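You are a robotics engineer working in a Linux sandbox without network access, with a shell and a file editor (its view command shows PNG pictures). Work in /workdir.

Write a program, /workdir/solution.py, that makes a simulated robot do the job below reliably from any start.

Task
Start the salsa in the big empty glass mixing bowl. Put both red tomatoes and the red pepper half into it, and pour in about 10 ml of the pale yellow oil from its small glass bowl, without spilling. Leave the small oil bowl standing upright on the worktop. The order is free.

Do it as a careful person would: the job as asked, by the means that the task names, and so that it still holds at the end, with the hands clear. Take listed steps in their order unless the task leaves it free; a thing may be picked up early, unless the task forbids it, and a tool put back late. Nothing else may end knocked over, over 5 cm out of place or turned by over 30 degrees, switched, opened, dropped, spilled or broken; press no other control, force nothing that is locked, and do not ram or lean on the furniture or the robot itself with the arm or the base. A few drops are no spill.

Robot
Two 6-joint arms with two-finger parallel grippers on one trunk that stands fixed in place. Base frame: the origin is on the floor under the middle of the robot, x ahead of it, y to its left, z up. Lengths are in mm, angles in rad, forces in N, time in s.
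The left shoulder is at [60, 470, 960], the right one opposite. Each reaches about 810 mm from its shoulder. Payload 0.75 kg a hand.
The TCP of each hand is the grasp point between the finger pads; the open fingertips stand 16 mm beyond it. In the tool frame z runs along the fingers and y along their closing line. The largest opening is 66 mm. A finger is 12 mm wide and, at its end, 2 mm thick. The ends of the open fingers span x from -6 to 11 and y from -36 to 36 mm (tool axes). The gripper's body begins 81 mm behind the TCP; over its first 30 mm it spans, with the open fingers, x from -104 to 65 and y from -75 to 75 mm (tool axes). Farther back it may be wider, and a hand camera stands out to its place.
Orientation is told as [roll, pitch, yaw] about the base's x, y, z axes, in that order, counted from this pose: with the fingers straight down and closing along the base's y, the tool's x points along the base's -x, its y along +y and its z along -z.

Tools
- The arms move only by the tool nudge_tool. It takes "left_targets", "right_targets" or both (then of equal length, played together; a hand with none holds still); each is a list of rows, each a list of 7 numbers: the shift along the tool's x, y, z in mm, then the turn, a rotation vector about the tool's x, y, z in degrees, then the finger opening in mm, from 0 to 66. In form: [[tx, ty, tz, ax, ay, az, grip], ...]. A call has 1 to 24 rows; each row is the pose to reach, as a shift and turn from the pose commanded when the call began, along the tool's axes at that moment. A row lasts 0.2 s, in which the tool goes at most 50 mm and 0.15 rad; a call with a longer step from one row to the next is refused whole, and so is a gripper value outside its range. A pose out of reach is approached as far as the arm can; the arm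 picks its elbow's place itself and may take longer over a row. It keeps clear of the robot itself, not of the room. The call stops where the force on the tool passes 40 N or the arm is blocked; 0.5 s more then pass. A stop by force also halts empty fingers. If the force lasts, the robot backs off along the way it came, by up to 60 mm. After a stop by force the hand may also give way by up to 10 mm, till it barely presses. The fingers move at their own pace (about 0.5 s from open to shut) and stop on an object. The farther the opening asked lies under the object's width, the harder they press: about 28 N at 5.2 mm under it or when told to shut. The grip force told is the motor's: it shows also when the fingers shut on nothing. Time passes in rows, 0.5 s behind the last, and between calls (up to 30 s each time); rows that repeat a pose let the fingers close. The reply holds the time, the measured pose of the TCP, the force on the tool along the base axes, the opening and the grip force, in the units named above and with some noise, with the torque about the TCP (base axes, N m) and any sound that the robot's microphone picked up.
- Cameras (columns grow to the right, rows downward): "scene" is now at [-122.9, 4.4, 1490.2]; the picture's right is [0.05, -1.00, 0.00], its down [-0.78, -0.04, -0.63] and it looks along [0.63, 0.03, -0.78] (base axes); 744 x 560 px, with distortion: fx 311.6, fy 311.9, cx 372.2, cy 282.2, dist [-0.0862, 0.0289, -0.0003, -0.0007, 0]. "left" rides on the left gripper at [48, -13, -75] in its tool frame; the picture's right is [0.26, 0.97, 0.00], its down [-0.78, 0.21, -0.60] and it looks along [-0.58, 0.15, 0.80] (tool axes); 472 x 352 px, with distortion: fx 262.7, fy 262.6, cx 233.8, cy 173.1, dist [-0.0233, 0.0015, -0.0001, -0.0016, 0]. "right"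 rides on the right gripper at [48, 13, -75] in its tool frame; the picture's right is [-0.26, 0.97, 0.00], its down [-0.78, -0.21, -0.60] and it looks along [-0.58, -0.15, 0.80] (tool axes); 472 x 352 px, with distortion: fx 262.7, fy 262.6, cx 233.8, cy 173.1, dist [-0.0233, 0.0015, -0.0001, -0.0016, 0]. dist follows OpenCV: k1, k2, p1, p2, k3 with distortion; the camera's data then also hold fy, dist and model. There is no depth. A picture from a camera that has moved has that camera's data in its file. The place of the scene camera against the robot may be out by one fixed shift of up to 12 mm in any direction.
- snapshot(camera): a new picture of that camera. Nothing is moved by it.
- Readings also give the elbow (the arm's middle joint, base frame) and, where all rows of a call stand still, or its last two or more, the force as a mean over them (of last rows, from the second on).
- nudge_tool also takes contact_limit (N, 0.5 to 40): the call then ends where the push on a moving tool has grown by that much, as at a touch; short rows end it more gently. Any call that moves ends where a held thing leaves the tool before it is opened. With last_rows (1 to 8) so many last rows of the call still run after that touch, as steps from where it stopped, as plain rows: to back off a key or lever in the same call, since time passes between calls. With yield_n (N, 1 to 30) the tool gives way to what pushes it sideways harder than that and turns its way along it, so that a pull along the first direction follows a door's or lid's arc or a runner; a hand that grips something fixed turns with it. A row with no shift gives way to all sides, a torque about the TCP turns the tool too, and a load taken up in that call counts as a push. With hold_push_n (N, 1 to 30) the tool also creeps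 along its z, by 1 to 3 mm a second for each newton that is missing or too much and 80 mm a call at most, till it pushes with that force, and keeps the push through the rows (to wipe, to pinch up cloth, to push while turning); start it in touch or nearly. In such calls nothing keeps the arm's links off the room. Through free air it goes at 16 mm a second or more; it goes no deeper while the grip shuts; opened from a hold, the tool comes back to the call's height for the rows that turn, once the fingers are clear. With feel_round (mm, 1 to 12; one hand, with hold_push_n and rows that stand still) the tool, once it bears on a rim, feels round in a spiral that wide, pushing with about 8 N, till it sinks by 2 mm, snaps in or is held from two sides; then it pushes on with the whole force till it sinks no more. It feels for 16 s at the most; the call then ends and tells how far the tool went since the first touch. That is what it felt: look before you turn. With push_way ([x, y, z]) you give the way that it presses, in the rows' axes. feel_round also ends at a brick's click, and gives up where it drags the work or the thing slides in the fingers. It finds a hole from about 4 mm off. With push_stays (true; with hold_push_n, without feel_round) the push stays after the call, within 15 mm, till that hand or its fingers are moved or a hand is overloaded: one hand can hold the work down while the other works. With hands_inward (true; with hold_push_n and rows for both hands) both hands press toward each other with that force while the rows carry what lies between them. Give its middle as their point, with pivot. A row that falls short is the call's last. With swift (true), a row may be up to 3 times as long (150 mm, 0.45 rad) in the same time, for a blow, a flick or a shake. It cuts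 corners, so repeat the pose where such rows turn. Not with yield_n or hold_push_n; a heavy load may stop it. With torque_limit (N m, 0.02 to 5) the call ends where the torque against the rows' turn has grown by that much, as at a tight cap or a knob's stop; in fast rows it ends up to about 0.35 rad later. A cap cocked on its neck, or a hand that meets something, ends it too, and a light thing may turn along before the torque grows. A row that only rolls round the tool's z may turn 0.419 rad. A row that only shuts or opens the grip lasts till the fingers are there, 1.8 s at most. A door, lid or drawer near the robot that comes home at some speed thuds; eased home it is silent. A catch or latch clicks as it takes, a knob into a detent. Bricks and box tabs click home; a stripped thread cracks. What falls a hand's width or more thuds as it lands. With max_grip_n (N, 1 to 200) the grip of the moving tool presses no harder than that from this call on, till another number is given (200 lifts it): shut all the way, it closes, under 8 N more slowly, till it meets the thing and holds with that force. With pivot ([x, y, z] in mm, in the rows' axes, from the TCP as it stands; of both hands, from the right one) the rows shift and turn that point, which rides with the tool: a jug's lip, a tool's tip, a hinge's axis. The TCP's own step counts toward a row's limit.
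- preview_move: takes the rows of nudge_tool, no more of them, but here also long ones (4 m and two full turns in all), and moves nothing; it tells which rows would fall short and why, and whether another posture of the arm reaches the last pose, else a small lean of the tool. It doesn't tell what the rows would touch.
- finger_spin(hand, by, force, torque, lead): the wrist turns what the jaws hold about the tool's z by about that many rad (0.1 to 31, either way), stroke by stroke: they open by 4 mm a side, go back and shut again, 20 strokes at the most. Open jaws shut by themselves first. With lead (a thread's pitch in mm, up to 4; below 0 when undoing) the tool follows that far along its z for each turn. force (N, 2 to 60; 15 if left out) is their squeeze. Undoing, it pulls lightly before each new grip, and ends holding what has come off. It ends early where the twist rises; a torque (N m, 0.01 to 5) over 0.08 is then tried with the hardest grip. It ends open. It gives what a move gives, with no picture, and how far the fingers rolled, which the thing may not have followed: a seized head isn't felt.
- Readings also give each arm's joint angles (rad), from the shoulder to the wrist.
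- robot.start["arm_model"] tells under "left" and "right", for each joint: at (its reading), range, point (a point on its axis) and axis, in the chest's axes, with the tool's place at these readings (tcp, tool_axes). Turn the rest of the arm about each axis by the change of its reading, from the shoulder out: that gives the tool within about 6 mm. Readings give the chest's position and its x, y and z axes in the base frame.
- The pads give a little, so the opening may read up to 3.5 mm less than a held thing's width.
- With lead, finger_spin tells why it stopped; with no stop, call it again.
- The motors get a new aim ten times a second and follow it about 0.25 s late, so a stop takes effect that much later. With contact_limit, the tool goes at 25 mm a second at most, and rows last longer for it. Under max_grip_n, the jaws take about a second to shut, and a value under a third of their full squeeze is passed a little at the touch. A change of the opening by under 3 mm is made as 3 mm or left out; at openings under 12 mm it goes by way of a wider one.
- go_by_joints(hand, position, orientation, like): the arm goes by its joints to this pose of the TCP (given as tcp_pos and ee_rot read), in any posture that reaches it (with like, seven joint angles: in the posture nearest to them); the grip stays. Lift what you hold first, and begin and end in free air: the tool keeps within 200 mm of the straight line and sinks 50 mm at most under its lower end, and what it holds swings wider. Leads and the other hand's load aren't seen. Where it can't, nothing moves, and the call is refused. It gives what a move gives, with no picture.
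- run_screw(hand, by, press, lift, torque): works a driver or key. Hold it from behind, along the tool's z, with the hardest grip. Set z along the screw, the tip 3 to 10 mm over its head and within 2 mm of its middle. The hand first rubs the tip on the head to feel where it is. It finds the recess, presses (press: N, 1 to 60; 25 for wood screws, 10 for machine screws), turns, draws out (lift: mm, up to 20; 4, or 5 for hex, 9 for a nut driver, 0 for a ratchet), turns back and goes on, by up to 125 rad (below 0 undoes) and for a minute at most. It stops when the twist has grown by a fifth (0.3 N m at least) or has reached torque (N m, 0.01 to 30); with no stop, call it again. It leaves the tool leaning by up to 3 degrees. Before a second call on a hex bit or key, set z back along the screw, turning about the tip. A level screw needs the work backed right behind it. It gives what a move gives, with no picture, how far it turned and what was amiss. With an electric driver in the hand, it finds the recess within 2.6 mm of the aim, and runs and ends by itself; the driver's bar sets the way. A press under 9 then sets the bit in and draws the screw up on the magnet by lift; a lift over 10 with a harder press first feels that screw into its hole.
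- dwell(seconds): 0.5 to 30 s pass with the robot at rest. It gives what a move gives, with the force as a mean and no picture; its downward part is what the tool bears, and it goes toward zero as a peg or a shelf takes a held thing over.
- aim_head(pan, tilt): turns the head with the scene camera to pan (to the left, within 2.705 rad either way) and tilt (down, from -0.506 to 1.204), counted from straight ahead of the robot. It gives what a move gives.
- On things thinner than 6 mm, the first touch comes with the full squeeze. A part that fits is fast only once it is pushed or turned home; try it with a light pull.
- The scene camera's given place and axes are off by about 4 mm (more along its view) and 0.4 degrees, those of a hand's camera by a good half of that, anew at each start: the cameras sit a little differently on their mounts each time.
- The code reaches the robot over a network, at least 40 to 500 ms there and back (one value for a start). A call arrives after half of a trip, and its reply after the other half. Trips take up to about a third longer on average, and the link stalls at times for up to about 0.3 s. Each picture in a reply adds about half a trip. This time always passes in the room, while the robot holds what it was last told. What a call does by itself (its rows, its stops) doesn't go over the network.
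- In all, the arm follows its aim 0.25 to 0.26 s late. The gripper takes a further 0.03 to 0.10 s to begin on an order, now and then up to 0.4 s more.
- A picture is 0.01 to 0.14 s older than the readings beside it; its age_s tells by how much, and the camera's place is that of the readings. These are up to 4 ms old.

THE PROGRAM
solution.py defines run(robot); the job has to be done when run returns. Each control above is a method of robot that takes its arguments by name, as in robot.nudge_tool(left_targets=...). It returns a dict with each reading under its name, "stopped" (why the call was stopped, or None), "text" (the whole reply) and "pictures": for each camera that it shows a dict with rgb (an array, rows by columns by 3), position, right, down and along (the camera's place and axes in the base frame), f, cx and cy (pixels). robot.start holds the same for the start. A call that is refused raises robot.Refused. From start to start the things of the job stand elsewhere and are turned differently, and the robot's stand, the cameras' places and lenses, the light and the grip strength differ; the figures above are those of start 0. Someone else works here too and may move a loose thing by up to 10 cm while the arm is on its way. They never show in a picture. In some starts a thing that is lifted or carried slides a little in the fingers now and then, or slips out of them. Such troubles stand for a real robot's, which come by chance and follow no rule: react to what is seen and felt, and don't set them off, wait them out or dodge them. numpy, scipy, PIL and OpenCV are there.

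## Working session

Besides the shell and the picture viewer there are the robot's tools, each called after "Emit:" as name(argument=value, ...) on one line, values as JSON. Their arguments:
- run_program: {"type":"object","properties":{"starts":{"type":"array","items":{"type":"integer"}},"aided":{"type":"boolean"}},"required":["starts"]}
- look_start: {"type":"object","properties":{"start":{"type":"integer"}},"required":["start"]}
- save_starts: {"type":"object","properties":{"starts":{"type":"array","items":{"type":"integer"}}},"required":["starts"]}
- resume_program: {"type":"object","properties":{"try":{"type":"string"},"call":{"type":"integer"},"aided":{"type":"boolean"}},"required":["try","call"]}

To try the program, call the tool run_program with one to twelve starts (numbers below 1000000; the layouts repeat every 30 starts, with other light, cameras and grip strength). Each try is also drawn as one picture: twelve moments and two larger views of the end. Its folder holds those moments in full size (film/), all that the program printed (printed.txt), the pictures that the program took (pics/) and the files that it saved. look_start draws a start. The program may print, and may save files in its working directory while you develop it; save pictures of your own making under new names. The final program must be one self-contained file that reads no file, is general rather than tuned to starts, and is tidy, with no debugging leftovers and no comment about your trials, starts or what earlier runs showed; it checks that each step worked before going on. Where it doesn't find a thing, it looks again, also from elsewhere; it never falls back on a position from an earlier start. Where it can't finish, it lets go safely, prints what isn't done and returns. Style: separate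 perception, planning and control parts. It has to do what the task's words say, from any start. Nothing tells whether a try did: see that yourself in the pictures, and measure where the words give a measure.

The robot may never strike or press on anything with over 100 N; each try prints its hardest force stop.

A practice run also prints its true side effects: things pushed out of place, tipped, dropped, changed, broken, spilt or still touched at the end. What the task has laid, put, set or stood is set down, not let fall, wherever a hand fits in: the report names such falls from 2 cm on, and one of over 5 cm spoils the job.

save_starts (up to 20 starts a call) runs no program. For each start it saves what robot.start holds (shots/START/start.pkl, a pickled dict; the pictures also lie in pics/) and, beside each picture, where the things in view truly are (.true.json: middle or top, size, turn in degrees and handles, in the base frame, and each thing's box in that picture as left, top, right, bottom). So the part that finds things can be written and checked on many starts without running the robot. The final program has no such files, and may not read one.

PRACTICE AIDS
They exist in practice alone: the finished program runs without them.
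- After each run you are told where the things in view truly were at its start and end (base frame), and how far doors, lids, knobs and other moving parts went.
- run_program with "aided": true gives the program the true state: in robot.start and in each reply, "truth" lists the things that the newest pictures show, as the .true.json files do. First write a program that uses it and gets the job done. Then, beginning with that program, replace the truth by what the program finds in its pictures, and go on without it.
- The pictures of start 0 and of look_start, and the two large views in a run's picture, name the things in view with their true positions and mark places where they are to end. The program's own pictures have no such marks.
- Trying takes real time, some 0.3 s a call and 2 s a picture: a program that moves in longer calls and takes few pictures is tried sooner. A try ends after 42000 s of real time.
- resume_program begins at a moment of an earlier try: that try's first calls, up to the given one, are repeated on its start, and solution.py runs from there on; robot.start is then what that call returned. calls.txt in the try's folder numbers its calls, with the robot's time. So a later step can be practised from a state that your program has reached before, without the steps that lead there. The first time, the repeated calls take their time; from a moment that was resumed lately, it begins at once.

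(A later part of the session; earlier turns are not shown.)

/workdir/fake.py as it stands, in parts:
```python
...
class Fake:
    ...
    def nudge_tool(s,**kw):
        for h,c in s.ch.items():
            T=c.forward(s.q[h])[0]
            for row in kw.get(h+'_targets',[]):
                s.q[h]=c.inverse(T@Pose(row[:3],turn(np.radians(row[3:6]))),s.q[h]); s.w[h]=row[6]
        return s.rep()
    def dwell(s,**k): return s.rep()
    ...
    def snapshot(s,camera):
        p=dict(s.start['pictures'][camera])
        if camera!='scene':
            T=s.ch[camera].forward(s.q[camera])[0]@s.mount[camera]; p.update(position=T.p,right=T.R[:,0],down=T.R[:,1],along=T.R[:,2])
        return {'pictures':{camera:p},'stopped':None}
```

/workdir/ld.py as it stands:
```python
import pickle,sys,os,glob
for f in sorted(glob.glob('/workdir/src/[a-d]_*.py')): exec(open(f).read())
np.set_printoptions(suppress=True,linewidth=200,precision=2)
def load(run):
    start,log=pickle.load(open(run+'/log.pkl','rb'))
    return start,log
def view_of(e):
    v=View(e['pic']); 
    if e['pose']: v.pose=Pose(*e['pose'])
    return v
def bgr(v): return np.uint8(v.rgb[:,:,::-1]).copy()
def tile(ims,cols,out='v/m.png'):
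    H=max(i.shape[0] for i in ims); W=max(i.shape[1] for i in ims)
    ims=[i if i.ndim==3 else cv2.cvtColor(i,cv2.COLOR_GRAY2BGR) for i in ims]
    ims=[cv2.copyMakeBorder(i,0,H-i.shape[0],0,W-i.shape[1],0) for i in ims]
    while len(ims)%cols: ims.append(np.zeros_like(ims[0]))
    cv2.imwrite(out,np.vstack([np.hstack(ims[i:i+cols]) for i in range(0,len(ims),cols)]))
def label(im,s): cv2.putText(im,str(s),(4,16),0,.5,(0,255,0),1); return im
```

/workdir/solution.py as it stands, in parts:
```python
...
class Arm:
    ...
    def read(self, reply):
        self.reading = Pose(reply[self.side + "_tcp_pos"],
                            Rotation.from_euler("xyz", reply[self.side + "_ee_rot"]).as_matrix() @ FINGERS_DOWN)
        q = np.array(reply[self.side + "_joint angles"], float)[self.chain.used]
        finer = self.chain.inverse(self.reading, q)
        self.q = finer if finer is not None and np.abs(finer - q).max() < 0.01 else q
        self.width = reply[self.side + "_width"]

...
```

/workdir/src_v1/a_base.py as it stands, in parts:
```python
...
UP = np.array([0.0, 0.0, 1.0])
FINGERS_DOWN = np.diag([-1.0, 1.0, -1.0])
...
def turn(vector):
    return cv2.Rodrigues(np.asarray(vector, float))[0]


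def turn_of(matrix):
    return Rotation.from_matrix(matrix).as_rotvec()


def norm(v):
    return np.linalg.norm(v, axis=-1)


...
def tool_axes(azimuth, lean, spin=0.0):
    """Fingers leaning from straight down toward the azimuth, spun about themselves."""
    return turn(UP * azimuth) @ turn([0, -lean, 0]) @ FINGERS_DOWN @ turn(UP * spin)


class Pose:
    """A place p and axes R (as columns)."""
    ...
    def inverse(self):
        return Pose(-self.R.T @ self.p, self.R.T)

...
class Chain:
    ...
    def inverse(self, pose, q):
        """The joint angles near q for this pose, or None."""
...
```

View /workdir/v/m.png

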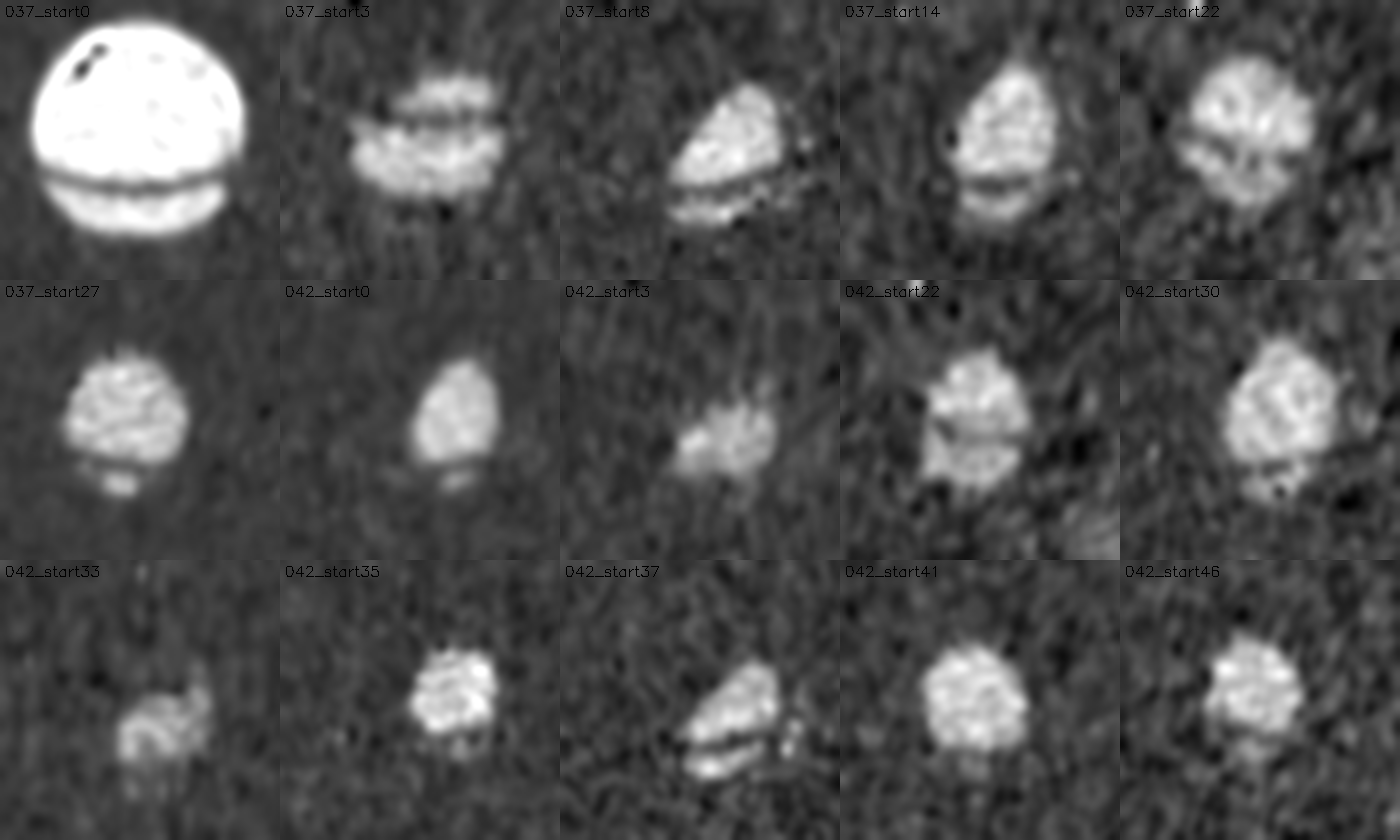

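```bash
cd /workdir && cat mkrep.py mktilt.py xs.py t33.py; sed -n 28,48p runs/042_start0/calls.txt; grep -n "" runs/042_start0/printed.txt | sed -n 18,40p | cut -c1-230
```

```text
# mkrep.py run first last  -> solution.py replaying these calls with hand snapshots between
import pickle,sys
C=[(n,name,kw) for n,name,kw,rep in pickle.load(open(sys.argv[1]+'/calls.pkl','rb')) if int(sys.argv[2])<=n<=int(sys.argv[3])]
open('solution.py','w').write('''
import cv2,numpy as np
C=%r
def run(robot):
    k=[0]
    def snap(tag):
        r=robot.snapshot(camera='right'); k[0]+=1
        cv2.imwrite('x%%02d_%%s.png'%%(k[0],tag),r['pictures']['right']['rgb'][:,:,::-1])
    snap('start')
    for n,name,kw in C:
        if name=='dwell':
            for s in (1,2,5):
                r=robot.dwell(seconds=s); snap('%%d_dwell%%d'%%(n,s))
        else:
            r=getattr(robot,name)(**kw); snap(str(n))
        print(n,r['text'])
'''%C)
# mktilt.py "plan": a list of (raise_mm, force); each does the tilt of call 38 in chunks and goes back
import pickle,sys
C={n:(kw,rep) for n,name,kw,rep in pickle.load(open('runs/037_start0/calls.pkl','rb'))}
open('solution.py','w').write(open('src/a_base.py').read()+'''
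R=%r
ROT=%r
PLAN=%s
def run(robot):
    k=[0]
    def snap(tag):
        r=robot.snapshot(camera='right'); k[0]+=1; rgb=r['pictures']['right']['rgb']
        cv2.imwrite('x%%02d_%%s.png'%%(k[0],tag),rgb[:,:,::-1])
        t=np.log(rgb[65:105,125:175].astype(float)+8)@[-.6,1,-.4]; print(tag,'tint %%.3f'%%t.mean(),[(t['centre'],t['yaw'],t['tilt']) for t in r.get('truth',[]) if t['name']=='oil bowl'])
        return t.mean()
    def go(P,**kw):
        r=robot.nudge_tool(right_targets=[[*map(float,d.p),*map(float,np.degrees(turn_of(d.R))),0.] for d in (P[0].inverse()@p for p in P[1:])],**kw)
        print(r['t'],r['stopped'],r['right_width'],r['right_finger_force'],end=' ')
    up=(Rotation.from_euler('xyz',ROT).as_matrix()@FINGERS_DOWN).T@UP
    P0=[Pose(np.zeros(3),np.eye(3))]+[Pose(row[:3],turn(np.radians(row[3:6]))) for row in R]
    here=P0[0]
    for h,force in PLAN:
        P=[p.shifted(h*up) for p in P0]
        go([here.toward(P[0],t) for t in np.linspace(0,1,13)],**({'max_grip_n':force} if force else {}))
        if snap('%%d_%%d_start'%%(h,force))<0.05: return
        for a,b in ((0,8),(8,11),(11,14),(14,18)):
            go(P[a:b+1])
            if snap('%%d_%%d_row%%d'%%(h,force,b))<0.05: return
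        here=P[18]
'''%(C[38][0]['right_targets'],C[35][1]['right_ee_rot'],sys.argv[1]))
from ld import *
# xs.py run cols scale: tiles the x*.png that an experiment saved
fs=sorted(glob.glob(sys.argv[1]+'/x*.png')); sc=float(sys.argv[3])
tile([label(cv2.resize(cv2.imread(f),None,fx=sc,fy=sc,interpolation=cv2.INTER_CUBIC),os.path.basename(f)) for f in fs],int(sys.argv[2]))
import pickle,sys,numpy as np
np.set_printoptions(suppress=True,linewidth=200,precision=2)
C=pickle.load(open(sys.argv[1]+'/calls.pkl','rb'))
for n,name,kw,rep in C:
    if int(sys.argv[2])<=n<=int(sys.argv[3]):
        print(n,name,{k:v for k,v in kw.items() if 'targets' not in k})
        for k in kw:
            if 'targets' in k: print(np.array(kw[k]))
        print({k:v for k,v in rep.items() if k.startswith('right') or k in('t','stopped')})
28 39.7 s nudge_tool
29 42.3 s nudge_tool
30 42.4 s snapshot
31 43.0 s snapshot
32 46.7 s nudge_tool
33 47.7 s nudge_tool
34 47.8 s snapshot
35 48.2 s snapshot
36 52.5 s nudge_tool
37 52.5 s snapshot
38 56.2 s nudge_tool
39 56.3 s snapshot
40 59.0 s nudge_tool
41 67.6 s dwell
42 67.7 s snapshot
43 71.7 s nudge_tool
44 71.8 s snapshot
45 74.5 s dwell
46 77.3 s nudge_tool
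47 82.8 s nudge_tool
48 85.2 s nudge_tool
18:[20 27s] go pinch_oil_bowl r [ 468. -264.  938.] lean 0.30 sp 121 calls 4 err [ 0.3 -0.7 -0.9] [-0.1  0.2  0.2] w 21.8 F 13
19:[21] look r True upd [-0.3 -0.3 -0.1] [-0.   0.1 -0.1] scale 0.9986+-0.0039
20:   measure_oil [ 488.88 -298.25] 28.31 ml share 0.48
21:PEEK open 21.8 [{'name': 'oil bowl', 'centre': [492.0, -301.0, 919.0], 'size': [87.0, 87.0, 38.0], 'yaw': -16.0, 'tilt': 0, 'foot_top_z': [900.0, 938.0]}]
22:[23] TAKE oil bowl 2.2 28.0
23:PEEK taken 2.2 [{'name': 'oil bowl', 'centre': [492.0, -303.0, 919.0], 'size': [87.0, 87.0, 38.0], 'yaw': -18.0, 'tilt': 1, 'foot_top_z': [900.0, 939.0]}]
24:[25 31s] go pinch_oil_bowl r [ 468. -264.  950.] lean 0.30 sp 117 calls 1 err [-0.1  0.   0.2] [ 0.4 -0.1 -0.5] w 2.2 F 11
25:[26 34s] go pinch_oil_bowl r [ 468. -264. 1056.] lean 0.30 sp 69 calls 1 err [-0.2  1.  -1.2] [ 0.1 -0.   0.1] w 2.2 F 24
26:PEEK lifted 2.2 [{'name': 'oil bowl', 'centre': [492.0, -301.0, 1036.0], 'size': [87.0, 87.0, 38.0], 'yaw': -18.0, 'tilt': 1, 'foot_top_z': [1016.0, 1056.0]}]
27:   pouring_tilt 42.0535202557571
28:[29 42s] go enter_bowl r [ 335.    0. 1055.] lean 0.30 sp 24 calls 2 err [ 0.3 -0.2  0.1] [-0.4 -0.5 -0.3] w 2.2 F 24
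29:[30] look r True upd [3.2 0.1 0.2] [ 0.  -0.2 -0.1] scale 0.9977+-0.0034
30:   survey True bowl [402.  14.] oil [ 489. -298.] [('pep', 359, -209), ('tom', 465, 219), ('tom', 549, 285)]
31:[33 48s] go enter_bowl r [ 342.   10. 1058.] lean 0.34 sp 38 calls 2 err [-0.3  0.7  1.1] [ 0.1 -0.   0.1] w 2.2 F 10
32:   survey True bowl [402.  14.] oil [ 489. -298.] [('pep', 359, -209), ('tom', 464, 219), ('tom', 549, 285)]
33:   pouring_tilt 41.942686868229124
34:PEEK 17 2.2 [{'name': 'oil bowl', 'centre': [375.0, 19.0, 1036.0], 'size': [87.0, 87.0, 38.0], 'yaw': 50.0, 'tilt': 18, 'foot_top_z': [1001.0, 1070.0]}]
35:[36 52s] go tip_oil_bowl r [ 344.    6. 1069.] lean 0.49 sp 52 calls 1 err [ 0.5 -0.7 -0.4] [-0.3 -0.  -0.2] w 2.2 F 17
36:PEEK onset 2.2 [{'name': 'oil bowl', 'centre': [376.0, 18.0, 1043.0], 'size': [87.0, 87.0, 38.0], 'yaw': 49.0, 'tilt': 30, 'foot_top_z': [1000.0, 1086.0]}]
37:[38 56s] go tip_oil_bowl r [ 347.    2. 1076.] lean 0.63 sp 65 calls 1 err [-0.2 -0.4  0.9] [ 0.3 -0.3  0.1] w 2.2 F 17
38:PEEK near 2.2 [{'name': 'oil bowl', 'centre': [375.0, 18.0, 1052.0], 'size': [87.0, 87.0, 38.0], 'yaw': 48.0, 'tilt': 40, 'foot_top_z': [1003.0, 1100.0]}]
39:[40 59s] go tip_oil_bowl r [ 348.    1. 1078.] lean 0.66 sp 67 calls 1 err [ 0.3 -0.4 -0.1] [-0.1  0.   0.1] w 2.2 F 26
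40:PEEK full 2.2 [{'name': 'oil bowl', 'centre': [376.0, 17.0, 1053.0], 'size': [87.0, 87.0, 38.0], 'yaw': 47.0, 'tilt': 42, 'foot_top_z': [1003.0, 1102.0]}]
```

```bash
cd /workdir && cat > mkside.py <<'E'
# mkside.py run chunk calls... : replays calls in chunks while the left camera watches
import pickle,sys
C={n:(name,kw) for n,name,kw,rep in pickle.load(open(sys.argv[1]+'/calls.pkl','rb'))}
open('solution.py','w').write(open('src/a_base.py').read()+'''
C=%r
CH=%d
def run(robot):
    k=[0]
    def snap(tag):
        r=robot.snapshot(camera='left'); k[0]+=1
        cv2.imwrite('x%%02d_%%s.png'%%(k[0],tag),r['pictures']['left']['rgb'][:,:,::-1])
        print(tag,r['t'],[(t['centre'],t['yaw'],t['tilt']) for t in r.get('truth',[]) if t['name']=='oil bowl'])
    R=tool_axes(-np.pi/2,0.5)
    robot.go_by_joints(hand='left',position=[410,300,1120],orientation=list(Rotation.from_matrix(R@FINGERS_DOWN).as_euler('xyz')))
    robot.go_by_joints(hand='left',position=[410,150,1050],orientation=list(Rotation.from_matrix(R@FINGERS_DOWN).as_euler('xyz')))
    snap('start')
    for n,name,kw in C:
        if name=='dwell':
            for s in (1,2,5): robot.dwell(seconds=s); snap('dwell%%d'%%s)
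            continue
        P=[Pose(np.zeros(3),np.eye(3))]+[Pose(row[:3],turn(np.radians(row[3:6]))) for row in kw['right_targets']]
        ch=CH if n in (38,40) else 24
        for a in range(0,len(P)-1,ch):
            Q=P[a:a+ch+1]
            robot.nudge_tool(right_targets=[[*map(float,d.p),*map(float,np.degrees(turn_of(d.R))),0.] for d in (Q[0].inverse()@p for p in Q[1:])])
            snap('%%d_%%d'%%(n,a))
'''%([(int(n),*C[int(n)]) for n in sys.argv[3:]],int(sys.argv[2])))
E
python3 mkside.py runs/042_start0 4 36 38 40 41 43
```

```text
(no output)
```

Emit:
resume_program(try="042_start0", call=35, aided=true)

```text
start 0: the program crashed; ended at 51 s after 3 calls; force stops 0; side effects: spilled 8 ml or g; oil bowl is still touched; something was spilt; picture: runs/043_start0/film.png
truly, at the start (base frame, mm): tomato middle [459.0, 216.0, 923.0]; glass mixing bowl middle [402.0, 9.0, 949.0], turned -164.0 degrees; tomato middle [545.0, 285.0, 921.0]; red pepper half middle [361.0, -213.0, 916.0], turned -127.0 degrees; oil bowl middle [492.0, -301.0, 919.0], turned -16.0 degrees; speckled worktop top [740.0, 0.0, 900.0], turned -90.0 degrees; teaspoon middle [460.0, 700.0, 907.0], turned -82.0 degrees; pastry brush middle [540.0, 720.0, 906.0], turned -75.0 degrees
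truly, at the end (base frame, mm): tomato middle [459.0, 216.0, 923.0]; glass mixing bowl middle [402.0, 9.0, 949.0], turned -164.0 degrees; tomato middle [545.0, 285.0, 921.0]; red pepper half middle [361.0, -213.0, 916.0], turned -127.0 degrees; oil bowl middle [376.0, 20.0, 1038.0], turned 50.0 degrees; speckled worktop top [740.0, 0.0, 900.0], turned -90.0 degrees; spring onion middle [731.0, 67.0, 923.0], turned -162.0 degrees; spring onion middle [735.0, 44.0, 922.0], turned -159.0 degrees; sea bream middle [762.0, 198.0, 920.0]; spring onion middle [747.0, 30.0, 922.0], turned -152.0 degrees; stock cube middle [679.0, -95.0, 923.0], turned -90.0 degrees; yellow pepper half middle [757.0, -1.0, 933.0], turned -162.0 degrees; pepper bowl middle [687.0, -158.0, 937.0], turned -90.0 degrees; sea bream middle [775.0, 290.0, 919.0]; baking dish middle [795.0, 246.0, 931.0], turned -82.0 degrees; chopping board middle [748.0, -50.0, 909.0], turned -78.0 degrees
Traceback (most recent call last):
  File "solution.py", line 147, in run
    snap('start')
    ~~~~^^^^^^^^^
  File "solution.py", line 143, in snap
    print(tag,r['t'],[(t['centre'],t['yaw'],t['tilt']) for t in r.get('truth',[]) if t['name']=='oil bowl'])
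              ~^^^^^
KeyError: 't'
```

```bash
cd /workdir && cat > t44.py <<'E'
from ld import *
ims=[]
for s in sys.argv[2:]:
    start,log=load('runs/%s_start%s'%(sys.argv[1],s))
    for e in log:
        if e['tag'] in ['peek lifted','peek 17','peek back'] or (e['tag'].endswith('enter_bowl') and e['side']=='right'):
            im=bgr(view_of(e))[0:230,0:330]; im=cv2.resize(im,None,fx=1.35,fy=1.35,interpolation=cv2.INTER_CUBIC)
            ims.append(label(np.uint8(255*(im/255.)**.8),s+' '+e['tag'][-12:]))
if sys.argv[1]=='042':
    im=cv2.imread('runs/043_start0/x01_start.png'); ims.append(im[30:340,10:455])
tile(ims,4)
E
python3 t44.py 042 0 30 41 46
```

```text
(no output)
```

View /workdir/v/m.png

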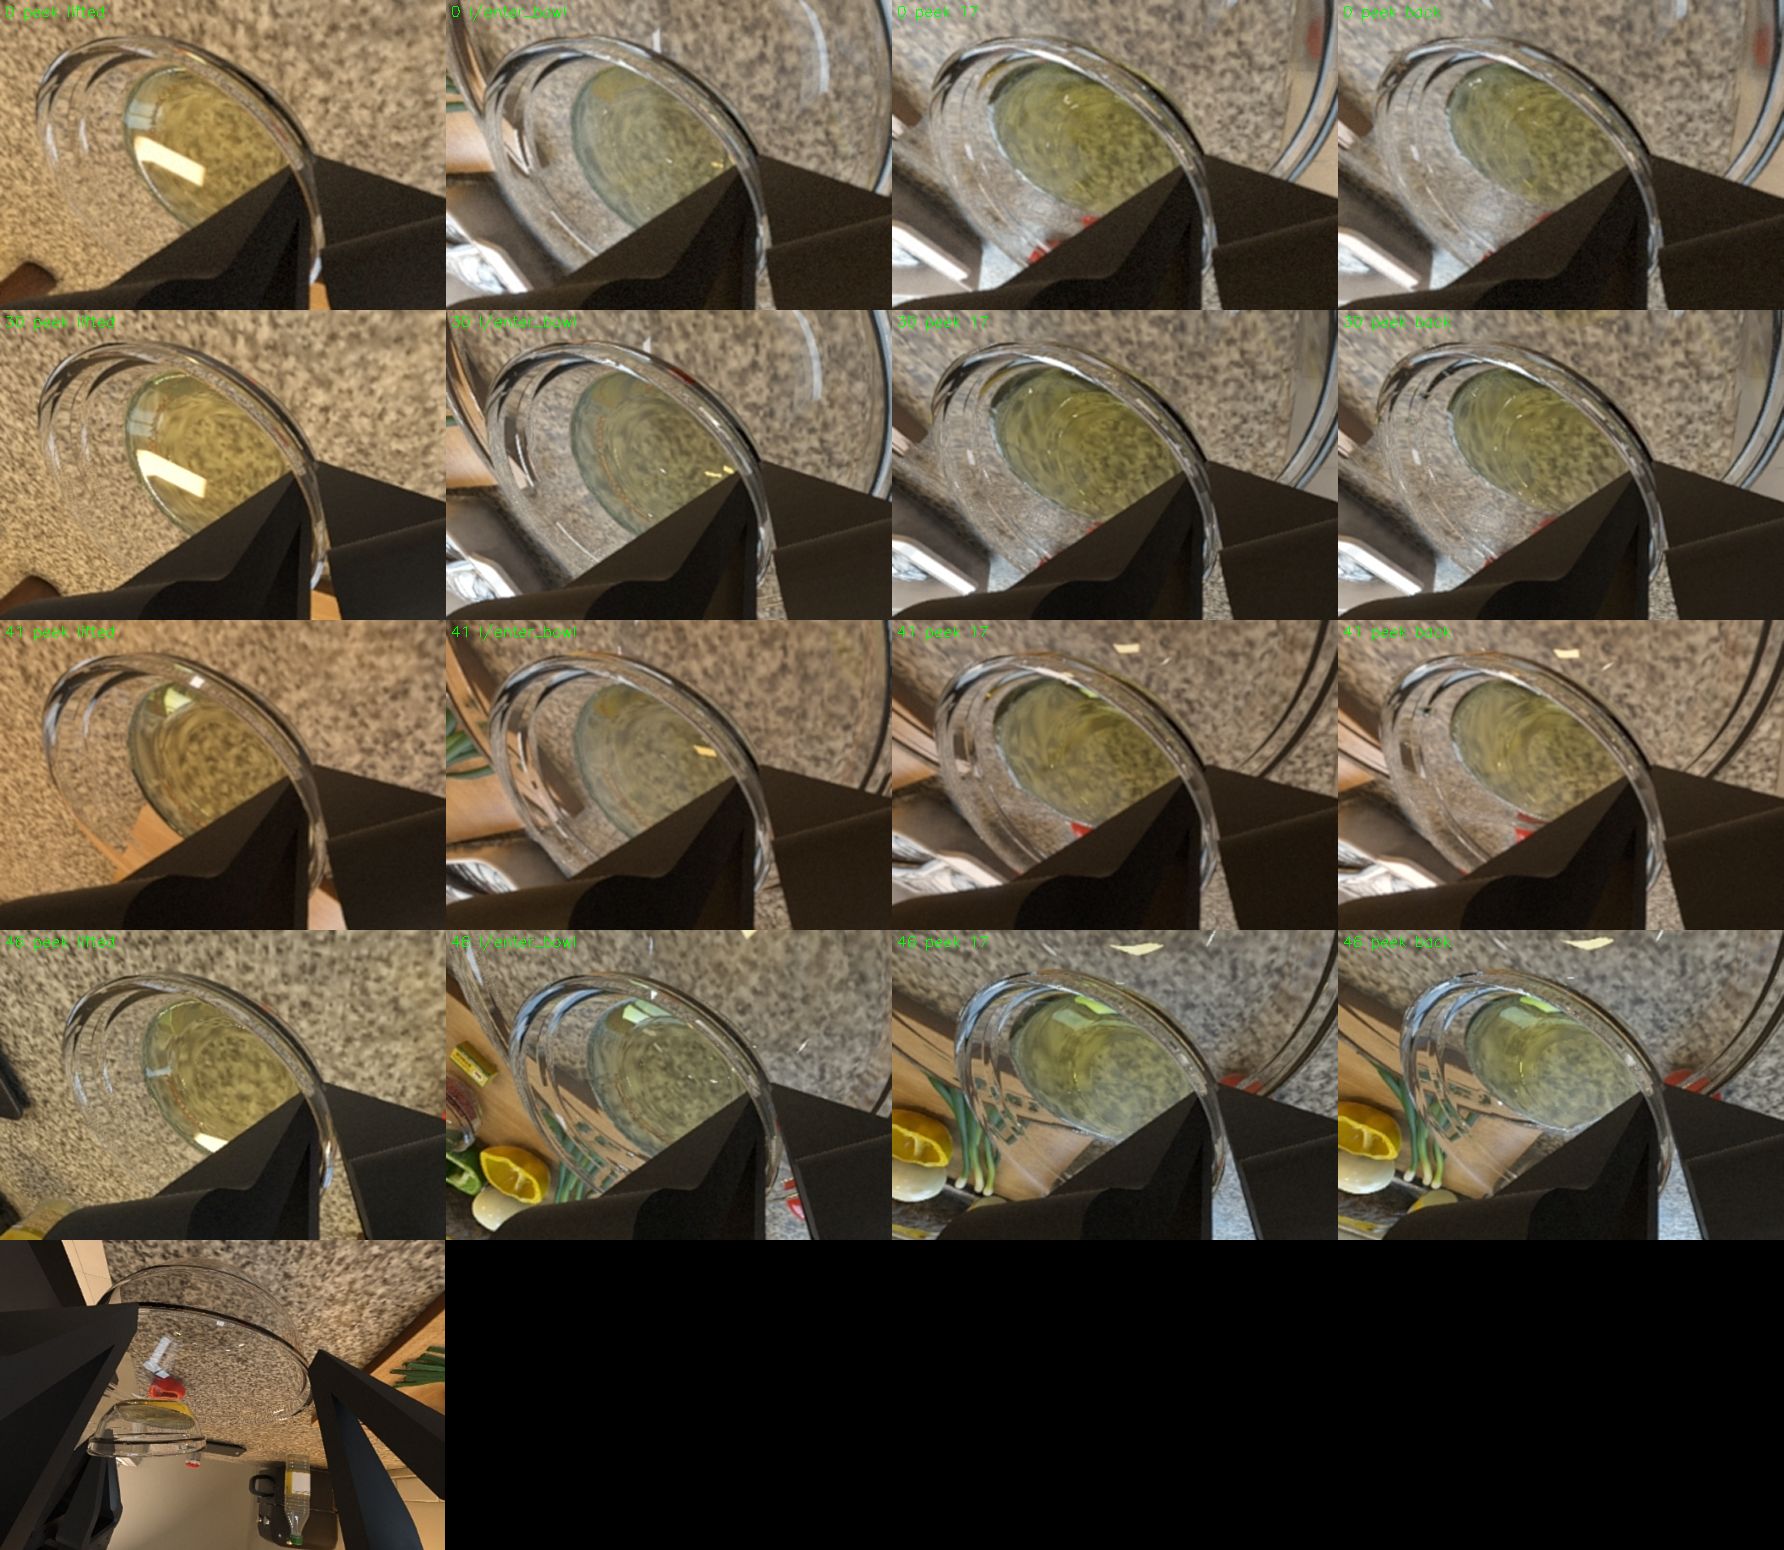

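```bash
cd /workdir && cat > solution.py <<'E'
import cv2,numpy as np
def run(robot):
    k=[0]
    def snap(tag,cam='right'):
        r=robot.snapshot(camera=cam); k[0]+=1
        cv2.imwrite('x%02d_%s.png'%(k[0],tag),r['pictures'][cam]['rgb'][:,:,::-1])
        print(tag,[(t['centre'],t['yaw'],t['tilt']) for t in r.get('truth',[]) if t['name']=='oil bowl'])
    snap('start')
    for s in (1,2,5,10,20):
        r=robot.dwell(seconds=s); print(r['t'],r['right_width'],r['right_tcp_pos'],r['text'][-200:]); snap('dwell%d'%s)
E
```

```text
(no output)
```

Emit:
resume_program(try="042_start0", call=35, aided=true)

```text
start 0: the program ran to its end; ended at 90 s after 11 calls; force stops 0; side effects: spilled 26 ml or g; oil bowl is still touched; something was spilt; picture: runs/044_start0/film.png
truly, at the start (base frame, mm): tomato middle [459.0, 216.0, 923.0]; glass mixing bowl middle [402.0, 9.0, 949.0], turned -164.0 degrees; tomato middle [545.0, 285.0, 921.0]; red pepper half middle [361.0, -213.0, 916.0], turned -127.0 degrees; oil bowl middle [492.0, -301.0, 919.0], turned -16.0 degrees; speckled worktop top [740.0, 0.0, 900.0], turned -90.0 degrees; teaspoon middle [460.0, 700.0, 907.0], turned -82.0 degrees; pastry brush middle [540.0, 720.0, 906.0], turned -75.0 degrees
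truly, at the end (base frame, mm): tomato middle [459.0, 216.0, 923.0]; glass mixing bowl middle [402.0, 9.0, 949.0], turned -164.0 degrees; tomato middle [545.0, 285.0, 921.0]; red pepper half middle [361.0, -213.0, 916.0], turned -127.0 degrees; oil bowl middle [376.0, 19.0, 1049.0], turned 50.0 degrees; teaspoon middle [460.0, 700.0, 907.0], turned -82.0 degrees; stock cube middle [679.0, -95.0, 923.0], turned -90.0 degrees; pepper bowl middle [687.0, -158.0, 937.0], turned -90.0 degrees; spring onion middle [731.0, 67.0, 923.0], turned -162.0 degrees; spring onion middle [735.0, 44.0, 922.0], turned -159.0 degrees; pastry brush middle [540.0, 720.0, 906.0], turned -75.0 degrees; spring onion middle [747.0, 30.0, 922.0], turned -152.0 degrees; paprika bowl middle [746.0, -93.0, 937.0], turned -90.0 degrees; yellow pepper half middle [757.0, -1.0, 933.0], turned -162.0 degrees; chopping board middle [748.0, -50.0, 909.0], turned -78.0 degrees
start [([375.0, 19.0, 1036.0], 50.0, 18)]
50.0 2.2 [340.2, 5.2, 1057.0] .0, 0.911, 0.03, 1.424, -0.777]
right_elbow: [160.2, -304.1, 1196.0]
chest position: [-0.1, -0.1, 960.0]
chest axes: [[1.0, 0.0, 0.0], [0.0, 1.0, 0.0], [0.0, 0.0, 1.0]]
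head pan, tilt: [-0.002, 0.749]
dwell1 [([375.0, 19.0, 1037.0], 50.0, 18)]
52.7 2.2 [340.5, 5.4, 1058.4] .0, 0.909, 0.03, 1.424, -0.777]
right_elbow: [160.1, -304.1, 1197.0]
chest position: [-0.1, -0.1, 960.0]
chest axes: [[1.0, 0.0, 0.0], [0.0, 1.0, 0.0], [0.0, 0.0, 1.0]]
head pan, tilt: [-0.002, 0.749]
dwell2 [([376.0, 20.0, 1039.0], 50.0, 18)]
58.4 2.2 [340.5, 5.2, 1061.0] .0, 0.908, 0.03, 1.424, -0.777]
right_elbow: [159.7, -305.1, 1197.1]
chest position: [-0.1, -0.1, 960.0]
chest axes: [[1.0, 0.0, 0.0], [0.0, 1.0, 0.0], [0.0, 0.0, 1.0]]
head pan, tilt: [-0.002, 0.749]
dwell5 [([376.0, 20.0, 1041.0], 50.0, 18)]
69.1 2.2 [340.6, 4.9, 1064.3] .0, 0.904, 0.03, 1.424, -0.775]
right_elbow: [158.9, -306.1, 1198.0]
chest position: [-0.1, -0.1, 960.0]
chest axes: [[1.0, 0.0, 0.0], [0.0, 1.0, 0.0], [0.0, 0.0, 1.0]]
head pan, tilt: [-0.002, 0.749]
dwell10 [([376.0, 19.0, 1045.0], 50.0, 18)]
89.9 2.2 [340.5, 4.5, 1067.8] 0, 0.904, 0.031, 1.424, -0.775]
right_elbow: [159.1, -306.9, 1198.9]
chest position: [-0.1, -0.1, 960.0]
chest axes: [[1.0, 0.0, 0.0], [0.0, 1.0, 0.0], [0.0, 0.0, 1.0]]
head pan, tilt: [-0.002, 0.749]
dwell20 [([376.0, 19.0, 1049.0], 50.0, 19)]
```

```bash
cd /workdir && python3 xs.py runs/044_start0 3 1.3
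```

```text
(no output)
```

View /workdir/v/m.png

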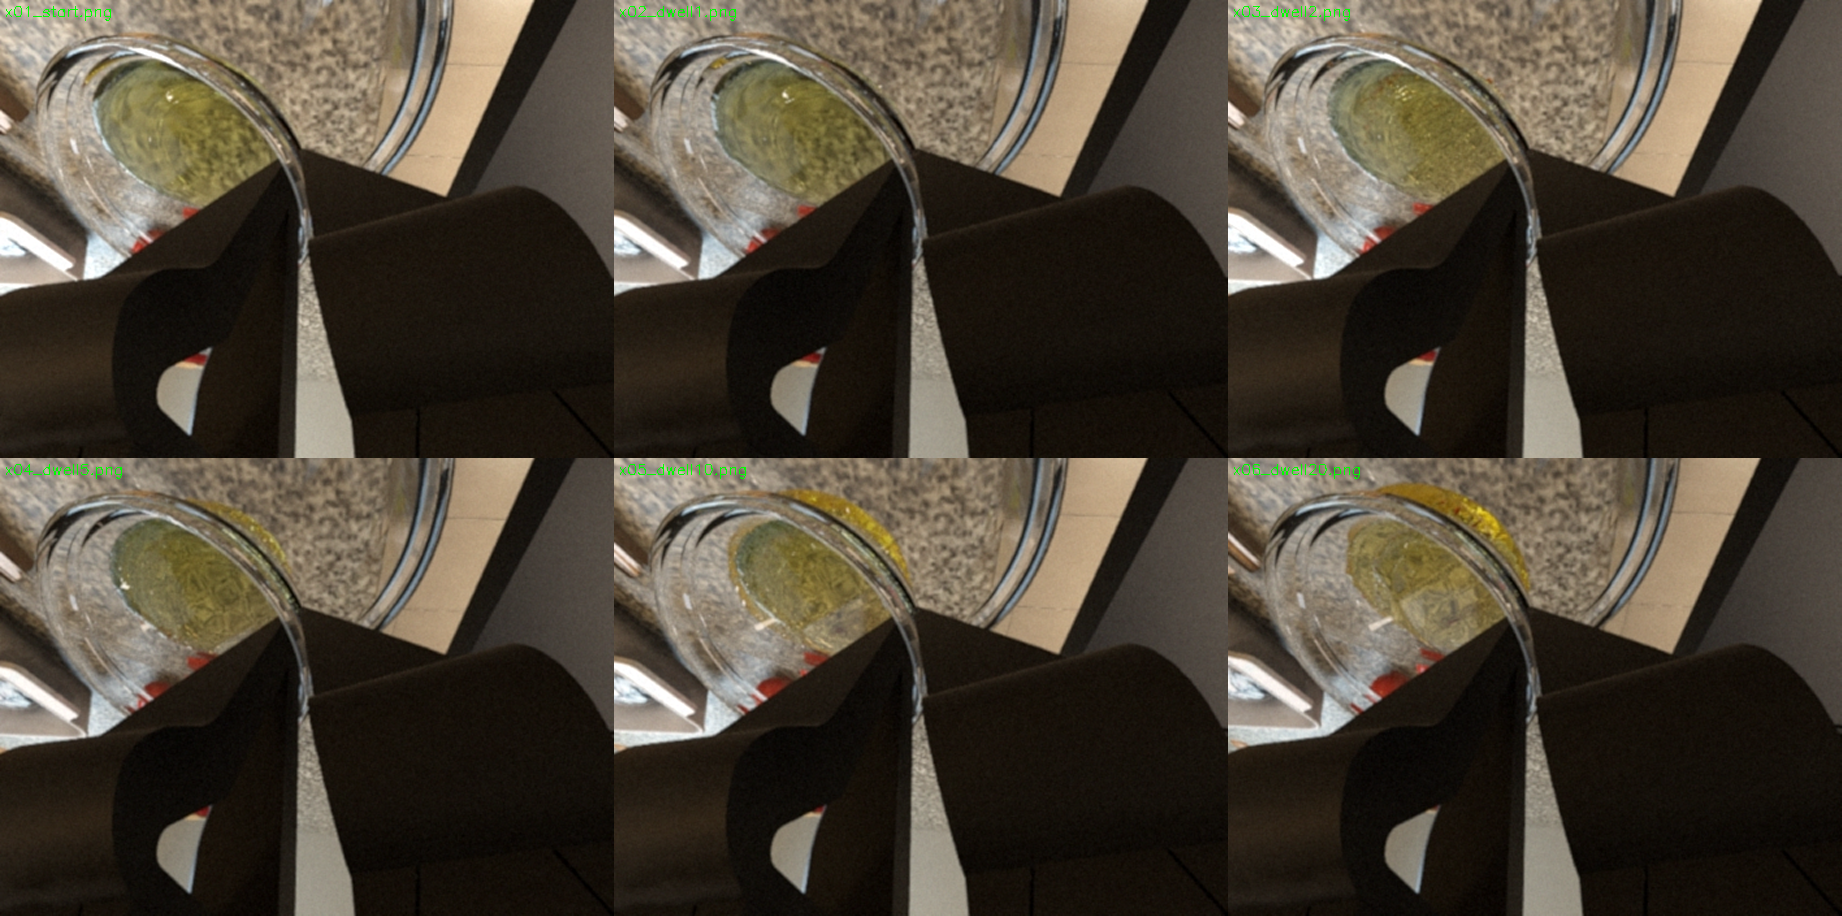

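```bash
cd /workdir && cat > mkcreep.py <<'E'
import pickle,sys
C={n:(kw,rep) for n,name,kw,rep in pickle.load(open('runs/042_start0/calls.pkl','rb'))}
open('solution.py','w').write(open('src/a_base.py').read()+'''
ROT=%r
PLAN=%s
def run(robot):
    k=[0]
    def snap(tag):
        r=robot.snapshot(camera='right'); k[0]+=1; rgb=r['pictures']['right']['rgb']
        cv2.imwrite('x%%02d_%%s.png'%%(k[0],tag),rgb[:200,:300,::-1])
        print(tag,[(t['centre'],t['tilt']) for t in r.get('truth',[]) if t['name']=='oil bowl'])
    R=Rotation.from_euler('xyz',ROT).as_matrix()@FINGERS_DOWN
    here=np.zeros(3)
    for goal in PLAN:
        goal=np.array(goal,float); pts=[here]
        for g in ([goal-30*UP] if here[2]>goal[2]-30 and here.any() else [])+[goal]:
            pts+=list(np.linspace(pts[-1],g,int(norm(g-pts[-1])/12)+3)[1:])
        robot.nudge_tool(right_targets=[[*map(float,R.T@(p-here)),0,0,0,0.] for p in pts[1:]])
        here=goal; tag='_'.join('%%d'%%v for v in goal)
        for s in (3,12): robot.dwell(seconds=s); snap(tag+'_t%%d'%%s)
'''%(C[33][1]['right_ee_rot'],sys.argv[1]))
E
python3 mkcreep.py "[(0,-150,40),(0,-30,70),(0,-10,40),(0,0,25),(0,0,12)]"
```

```text
(no output)
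```

Emit:
resume_program(try="042_start0", call=35, aided=true)

```text
start 0: the program ran to its end; ended at 145 s after 25 calls; force stops 0; side effects: spilled 10 ml or g; oil bowl is still touched; something was spilt; picture: runs/045_start0/film.png
truly, at the start (base frame, mm): tomato middle [459.0, 216.0, 923.0]; glass mixing bowl middle [402.0, 9.0, 949.0], turned -164.0 degrees; tomato middle [545.0, 285.0, 921.0]; red pepper half middle [361.0, -213.0, 916.0], turned -127.0 degrees; oil bowl middle [492.0, -301.0, 919.0], turned -16.0 degrees; speckled worktop top [740.0, 0.0, 900.0], turned -90.0 degrees; teaspoon middle [460.0, 700.0, 907.0], turned -82.0 degrees; pastry brush middle [540.0, 720.0, 906.0], turned -75.0 degrees
truly, at the end (base frame, mm): tomato middle [459.0, 216.0, 923.0]; glass mixing bowl middle [402.0, 9.0, 949.0], turned -164.0 degrees; tomato middle [545.0, 285.0, 921.0]; red pepper half middle [361.0, -213.0, 916.0], turned -127.0 degrees; oil bowl middle [377.0, 18.0, 1062.0], turned 49.0 degrees; teaspoon middle [460.0, 700.0, 907.0], turned -82.0 degrees; stock cube middle [679.0, -95.0, 923.0], turned -90.0 degrees; pepper bowl middle [687.0, -158.0, 937.0], turned -90.0 degrees; spring onion middle [731.0, 67.0, 923.0], turned -162.0 degrees; pastry brush middle [540.0, 720.0, 906.0], turned -75.0 degrees; paprika bowl middle [746.0, -93.0, 937.0], turned -90.0 degrees; chopping board middle [748.0, -50.0, 909.0], turned -78.0 degrees
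0_-150_40_t3 [([375.0, -132.0, 1082.0], 16)]
0_-150_40_t12 [([374.0, -133.0, 1082.0], 16)]
0_-30_70_t3 [([374.0, -17.0, 1127.0], 16)]
0_-30_70_t12 [([374.0, -16.0, 1127.0], 16)]
0_-10_40_t3 [([376.0, 5.0, 1096.0], 16)]
0_-10_40_t12 [([376.0, 5.0, 1096.0], 16)]
0_0_25_t3 [([376.0, 16.0, 1084.0], 16)]
0_0_25_t12 [([376.0, 17.0, 1082.0], 16)]
0_0_12_t3 [([377.0, 18.0, 1059.0], 15)]
0_0_12_t12 [([377.0, 18.0, 1062.0], 15)]
```

```bash
cd /workdir && python3 xs.py runs/045_start0 4 1.5
```

```text
(no output)
```

View /workdir/v/m.png

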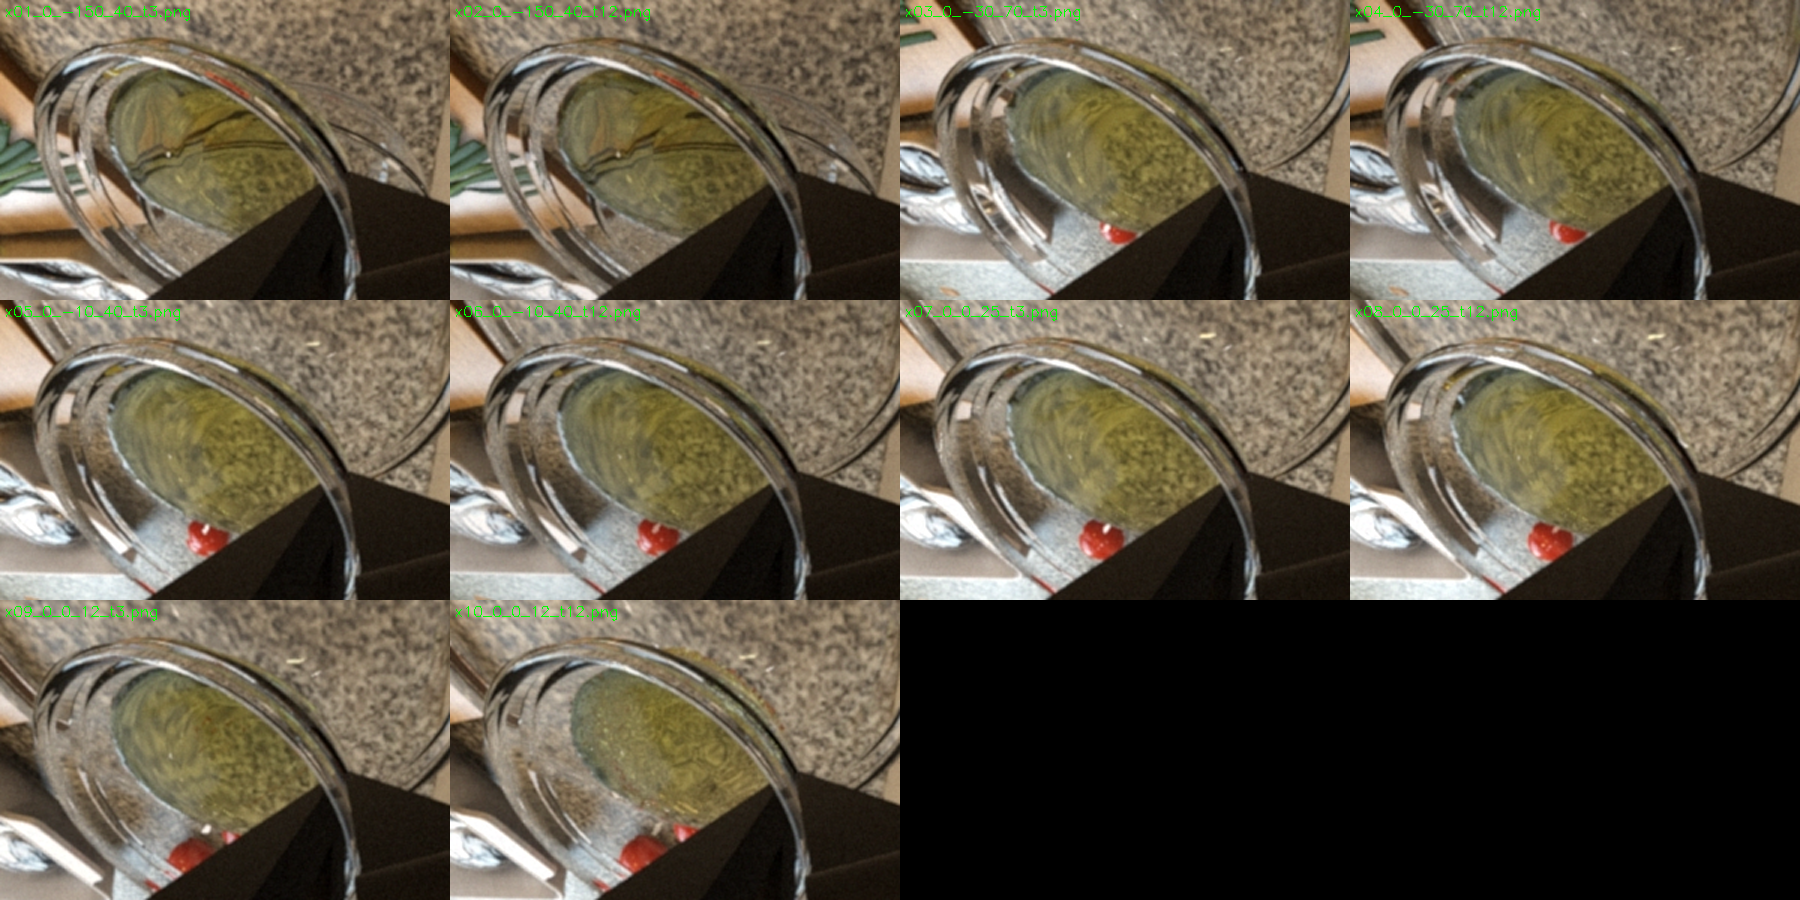

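```bash
cd /workdir && cat > mkslow.py <<'E'
import pickle,sys
C={n:(kw,rep) for n,name,kw,rep in pickle.load(open('runs/042_start0/calls.pkl','rb'))}
open('solution.py','w').write(open('src/a_base.py').read()+'''
ROT=%r
PLAN=%s
def run(robot):
    k=[0]; here=[0.0]
    def snap(tag):
        r=robot.snapshot(camera='right'); k[0]+=1; rgb=r['pictures']['right']['rgb']
        cv2.imwrite('x%%02d_%%s.png'%%(k[0],tag),rgb[:200,:300,::-1])
    R=Rotation.from_euler('xyz',ROT).as_matrix()@FINGERS_DOWN
    def go(zs,tag):
        r=robot.nudge_tool(right_targets=[[*map(float,R.T@UP*(z-here[0])),0,0,0,0.] for z in zs]); here[0]=zs[-1]
        print(tag,r['t'],r['right_tcp_pos'],r['stopped'])
    for wait,speed,rows in PLAN:
        go(list(np.linspace(here[0],70,8)[1:])+[70,70],'up')
        down=[65,58,51,44,37,32,28,25,23,22]
        if wait:
            go(down,'down'); r=robot.dwell(seconds=wait); print('dwelt',r['t'],r['right_tcp_pos']); snap('before'); down=[]
        go(down+[22-0.2*speed*(i+1) for i in range(rows)],'slow %%g'%%speed); snap('w%%g_v%%g_n%%d'%%(wait,speed,rows))
    go(list(np.linspace(here[0],70,8)[1:])+[70,70],'up'); go([60,50,40,35,30],'down')
'''%(C[33][1]['right_ee_rot'],sys.argv[1]))
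E
python3 mkslow.py "[(3,2,20),(3,4,12),(3,8,7),(3,14,5),(0,2,14),(0,1,14)]"
```

```text
(no output)
```

Emit:
resume_program(try="042_start0", call=35, aided=true)

```text
start 0: the program ran to its end; ended at 115 s after 32 calls; force stops 0; side effects: oil bowl is still touched; picture: runs/046_start0/film.png
truly, at the start (base frame, mm): tomato middle [459.0, 216.0, 923.0]; glass mixing bowl middle [402.0, 9.0, 949.0], turned -164.0 degrees; tomato middle [545.0, 285.0, 921.0]; red pepper half middle [361.0, -213.0, 916.0], turned -127.0 degrees; oil bowl middle [492.0, -301.0, 919.0], turned -16.0 degrees; speckled worktop top [740.0, 0.0, 900.0], turned -90.0 degrees; teaspoon middle [460.0, 700.0, 907.0], turned -82.0 degrees; pastry brush middle [540.0, 720.0, 906.0], turned -75.0 degrees
truly, at the end (base frame, mm): tomato middle [459.0, 216.0, 923.0]; glass mixing bowl middle [402.0, 9.0, 949.0], turned -164.0 degrees; tomato middle [545.0, 285.0, 921.0]; red pepper half middle [361.0, -213.0, 916.0], turned -127.0 degrees; oil bowl middle [378.0, 20.0, 1070.0], turned 49.0 degrees; teaspoon middle [460.0, 700.0, 907.0], turned -82.0 degrees; stock cube middle [679.0, -95.0, 923.0], turned -90.0 degrees; pepper bowl middle [687.0, -158.0, 937.0], turned -90.0 degrees; spring onion middle [731.0, 67.0, 923.0], turned -162.0 degrees; pastry brush middle [540.0, 720.0, 906.0], turned -75.0 degrees; paprika bowl middle [746.0, -93.0, 937.0], turned -90.0 degrees
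up 50.6 [337.5, -1.3, 1148.9] None
down 53.2 [342.0, 6.2, 1081.5] None
dwelt 56.8 [341.7, 5.9, 1081.8]
slow 2 61.5 [342.0, 6.0, 1073.5] None
up 64.1 [338.0, -0.5, 1147.6] None
down 66.7 [342.0, 6.2, 1081.8] None
dwelt 70.2 [341.8, 5.8, 1082.1]
slow 4 73.4 [342.6, 6.5, 1072.7] None
up 75.9 [338.3, -0.5, 1147.1] None
down 78.5 [342.4, 6.4, 1081.2] None
dwelt 82.1 [342.4, 6.0, 1081.4]
slow 8 84.2 [343.1, 6.9, 1069.7] None
up 86.7 [339.0, 0.4, 1146.7] None
down 89.3 [342.7, 6.4, 1080.8] None
dwelt 92.9 [342.6, 6.0, 1081.2]
slow 14 94.6 [343.1, 6.0, 1067.2] None
up 97.2 [338.2, -1.0, 1147.3] None
slow 2 102.5 [342.6, 6.3, 1075.1] None
up 105.1 [338.6, -0.4, 1147.3] None
slow 1 110.5 [342.2, 6.1, 1079.0] None
up 113.1 [338.5, -0.1, 1147.1] None
down 114.7 [342.8, 6.0, 1090.6] None
```

```bash
cd /workdir && python3 xs.py runs/046_start0 4 1.5; cat runs/046_start0/printed.txt
```

```text
up 50.6 [337.5, -1.3, 1148.9] None
down 53.2 [342.0, 6.2, 1081.5] None
dwelt 56.8 [341.7, 5.9, 1081.8]
slow 2 61.5 [342.0, 6.0, 1073.5] None
up 64.1 [338.0, -0.5, 1147.6] None
down 66.7 [342.0, 6.2, 1081.8] None
dwelt 70.2 [341.8, 5.8, 1082.1]
slow 4 73.4 [342.6, 6.5, 1072.7] None
up 75.9 [338.3, -0.5, 1147.1] None
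down 78.5 [342.4, 6.4, 1081.2] None
dwelt 82.1 [342.4, 6.0, 1081.4]
slow 8 84.2 [343.1, 6.9, 1069.7] None
up 86.7 [339.0, 0.4, 1146.7] None
down 89.3 [342.7, 6.4, 1080.8] None
dwelt 92.9 [342.6, 6.0, 1081.2]
slow 14 94.6 [343.1, 6.0, 1067.2] None
up 97.2 [338.2, -1.0, 1147.3] None
slow 2 102.5 [342.6, 6.3, 1075.1] None
up 105.1 [338.6, -0.4, 1147.3] None
slow 1 110.5 [342.2, 6.1, 1079.0] None
up 113.1 [338.5, -0.1, 1147.1] None
down 114.7 [342.8, 6.0, 1090.6] None
```

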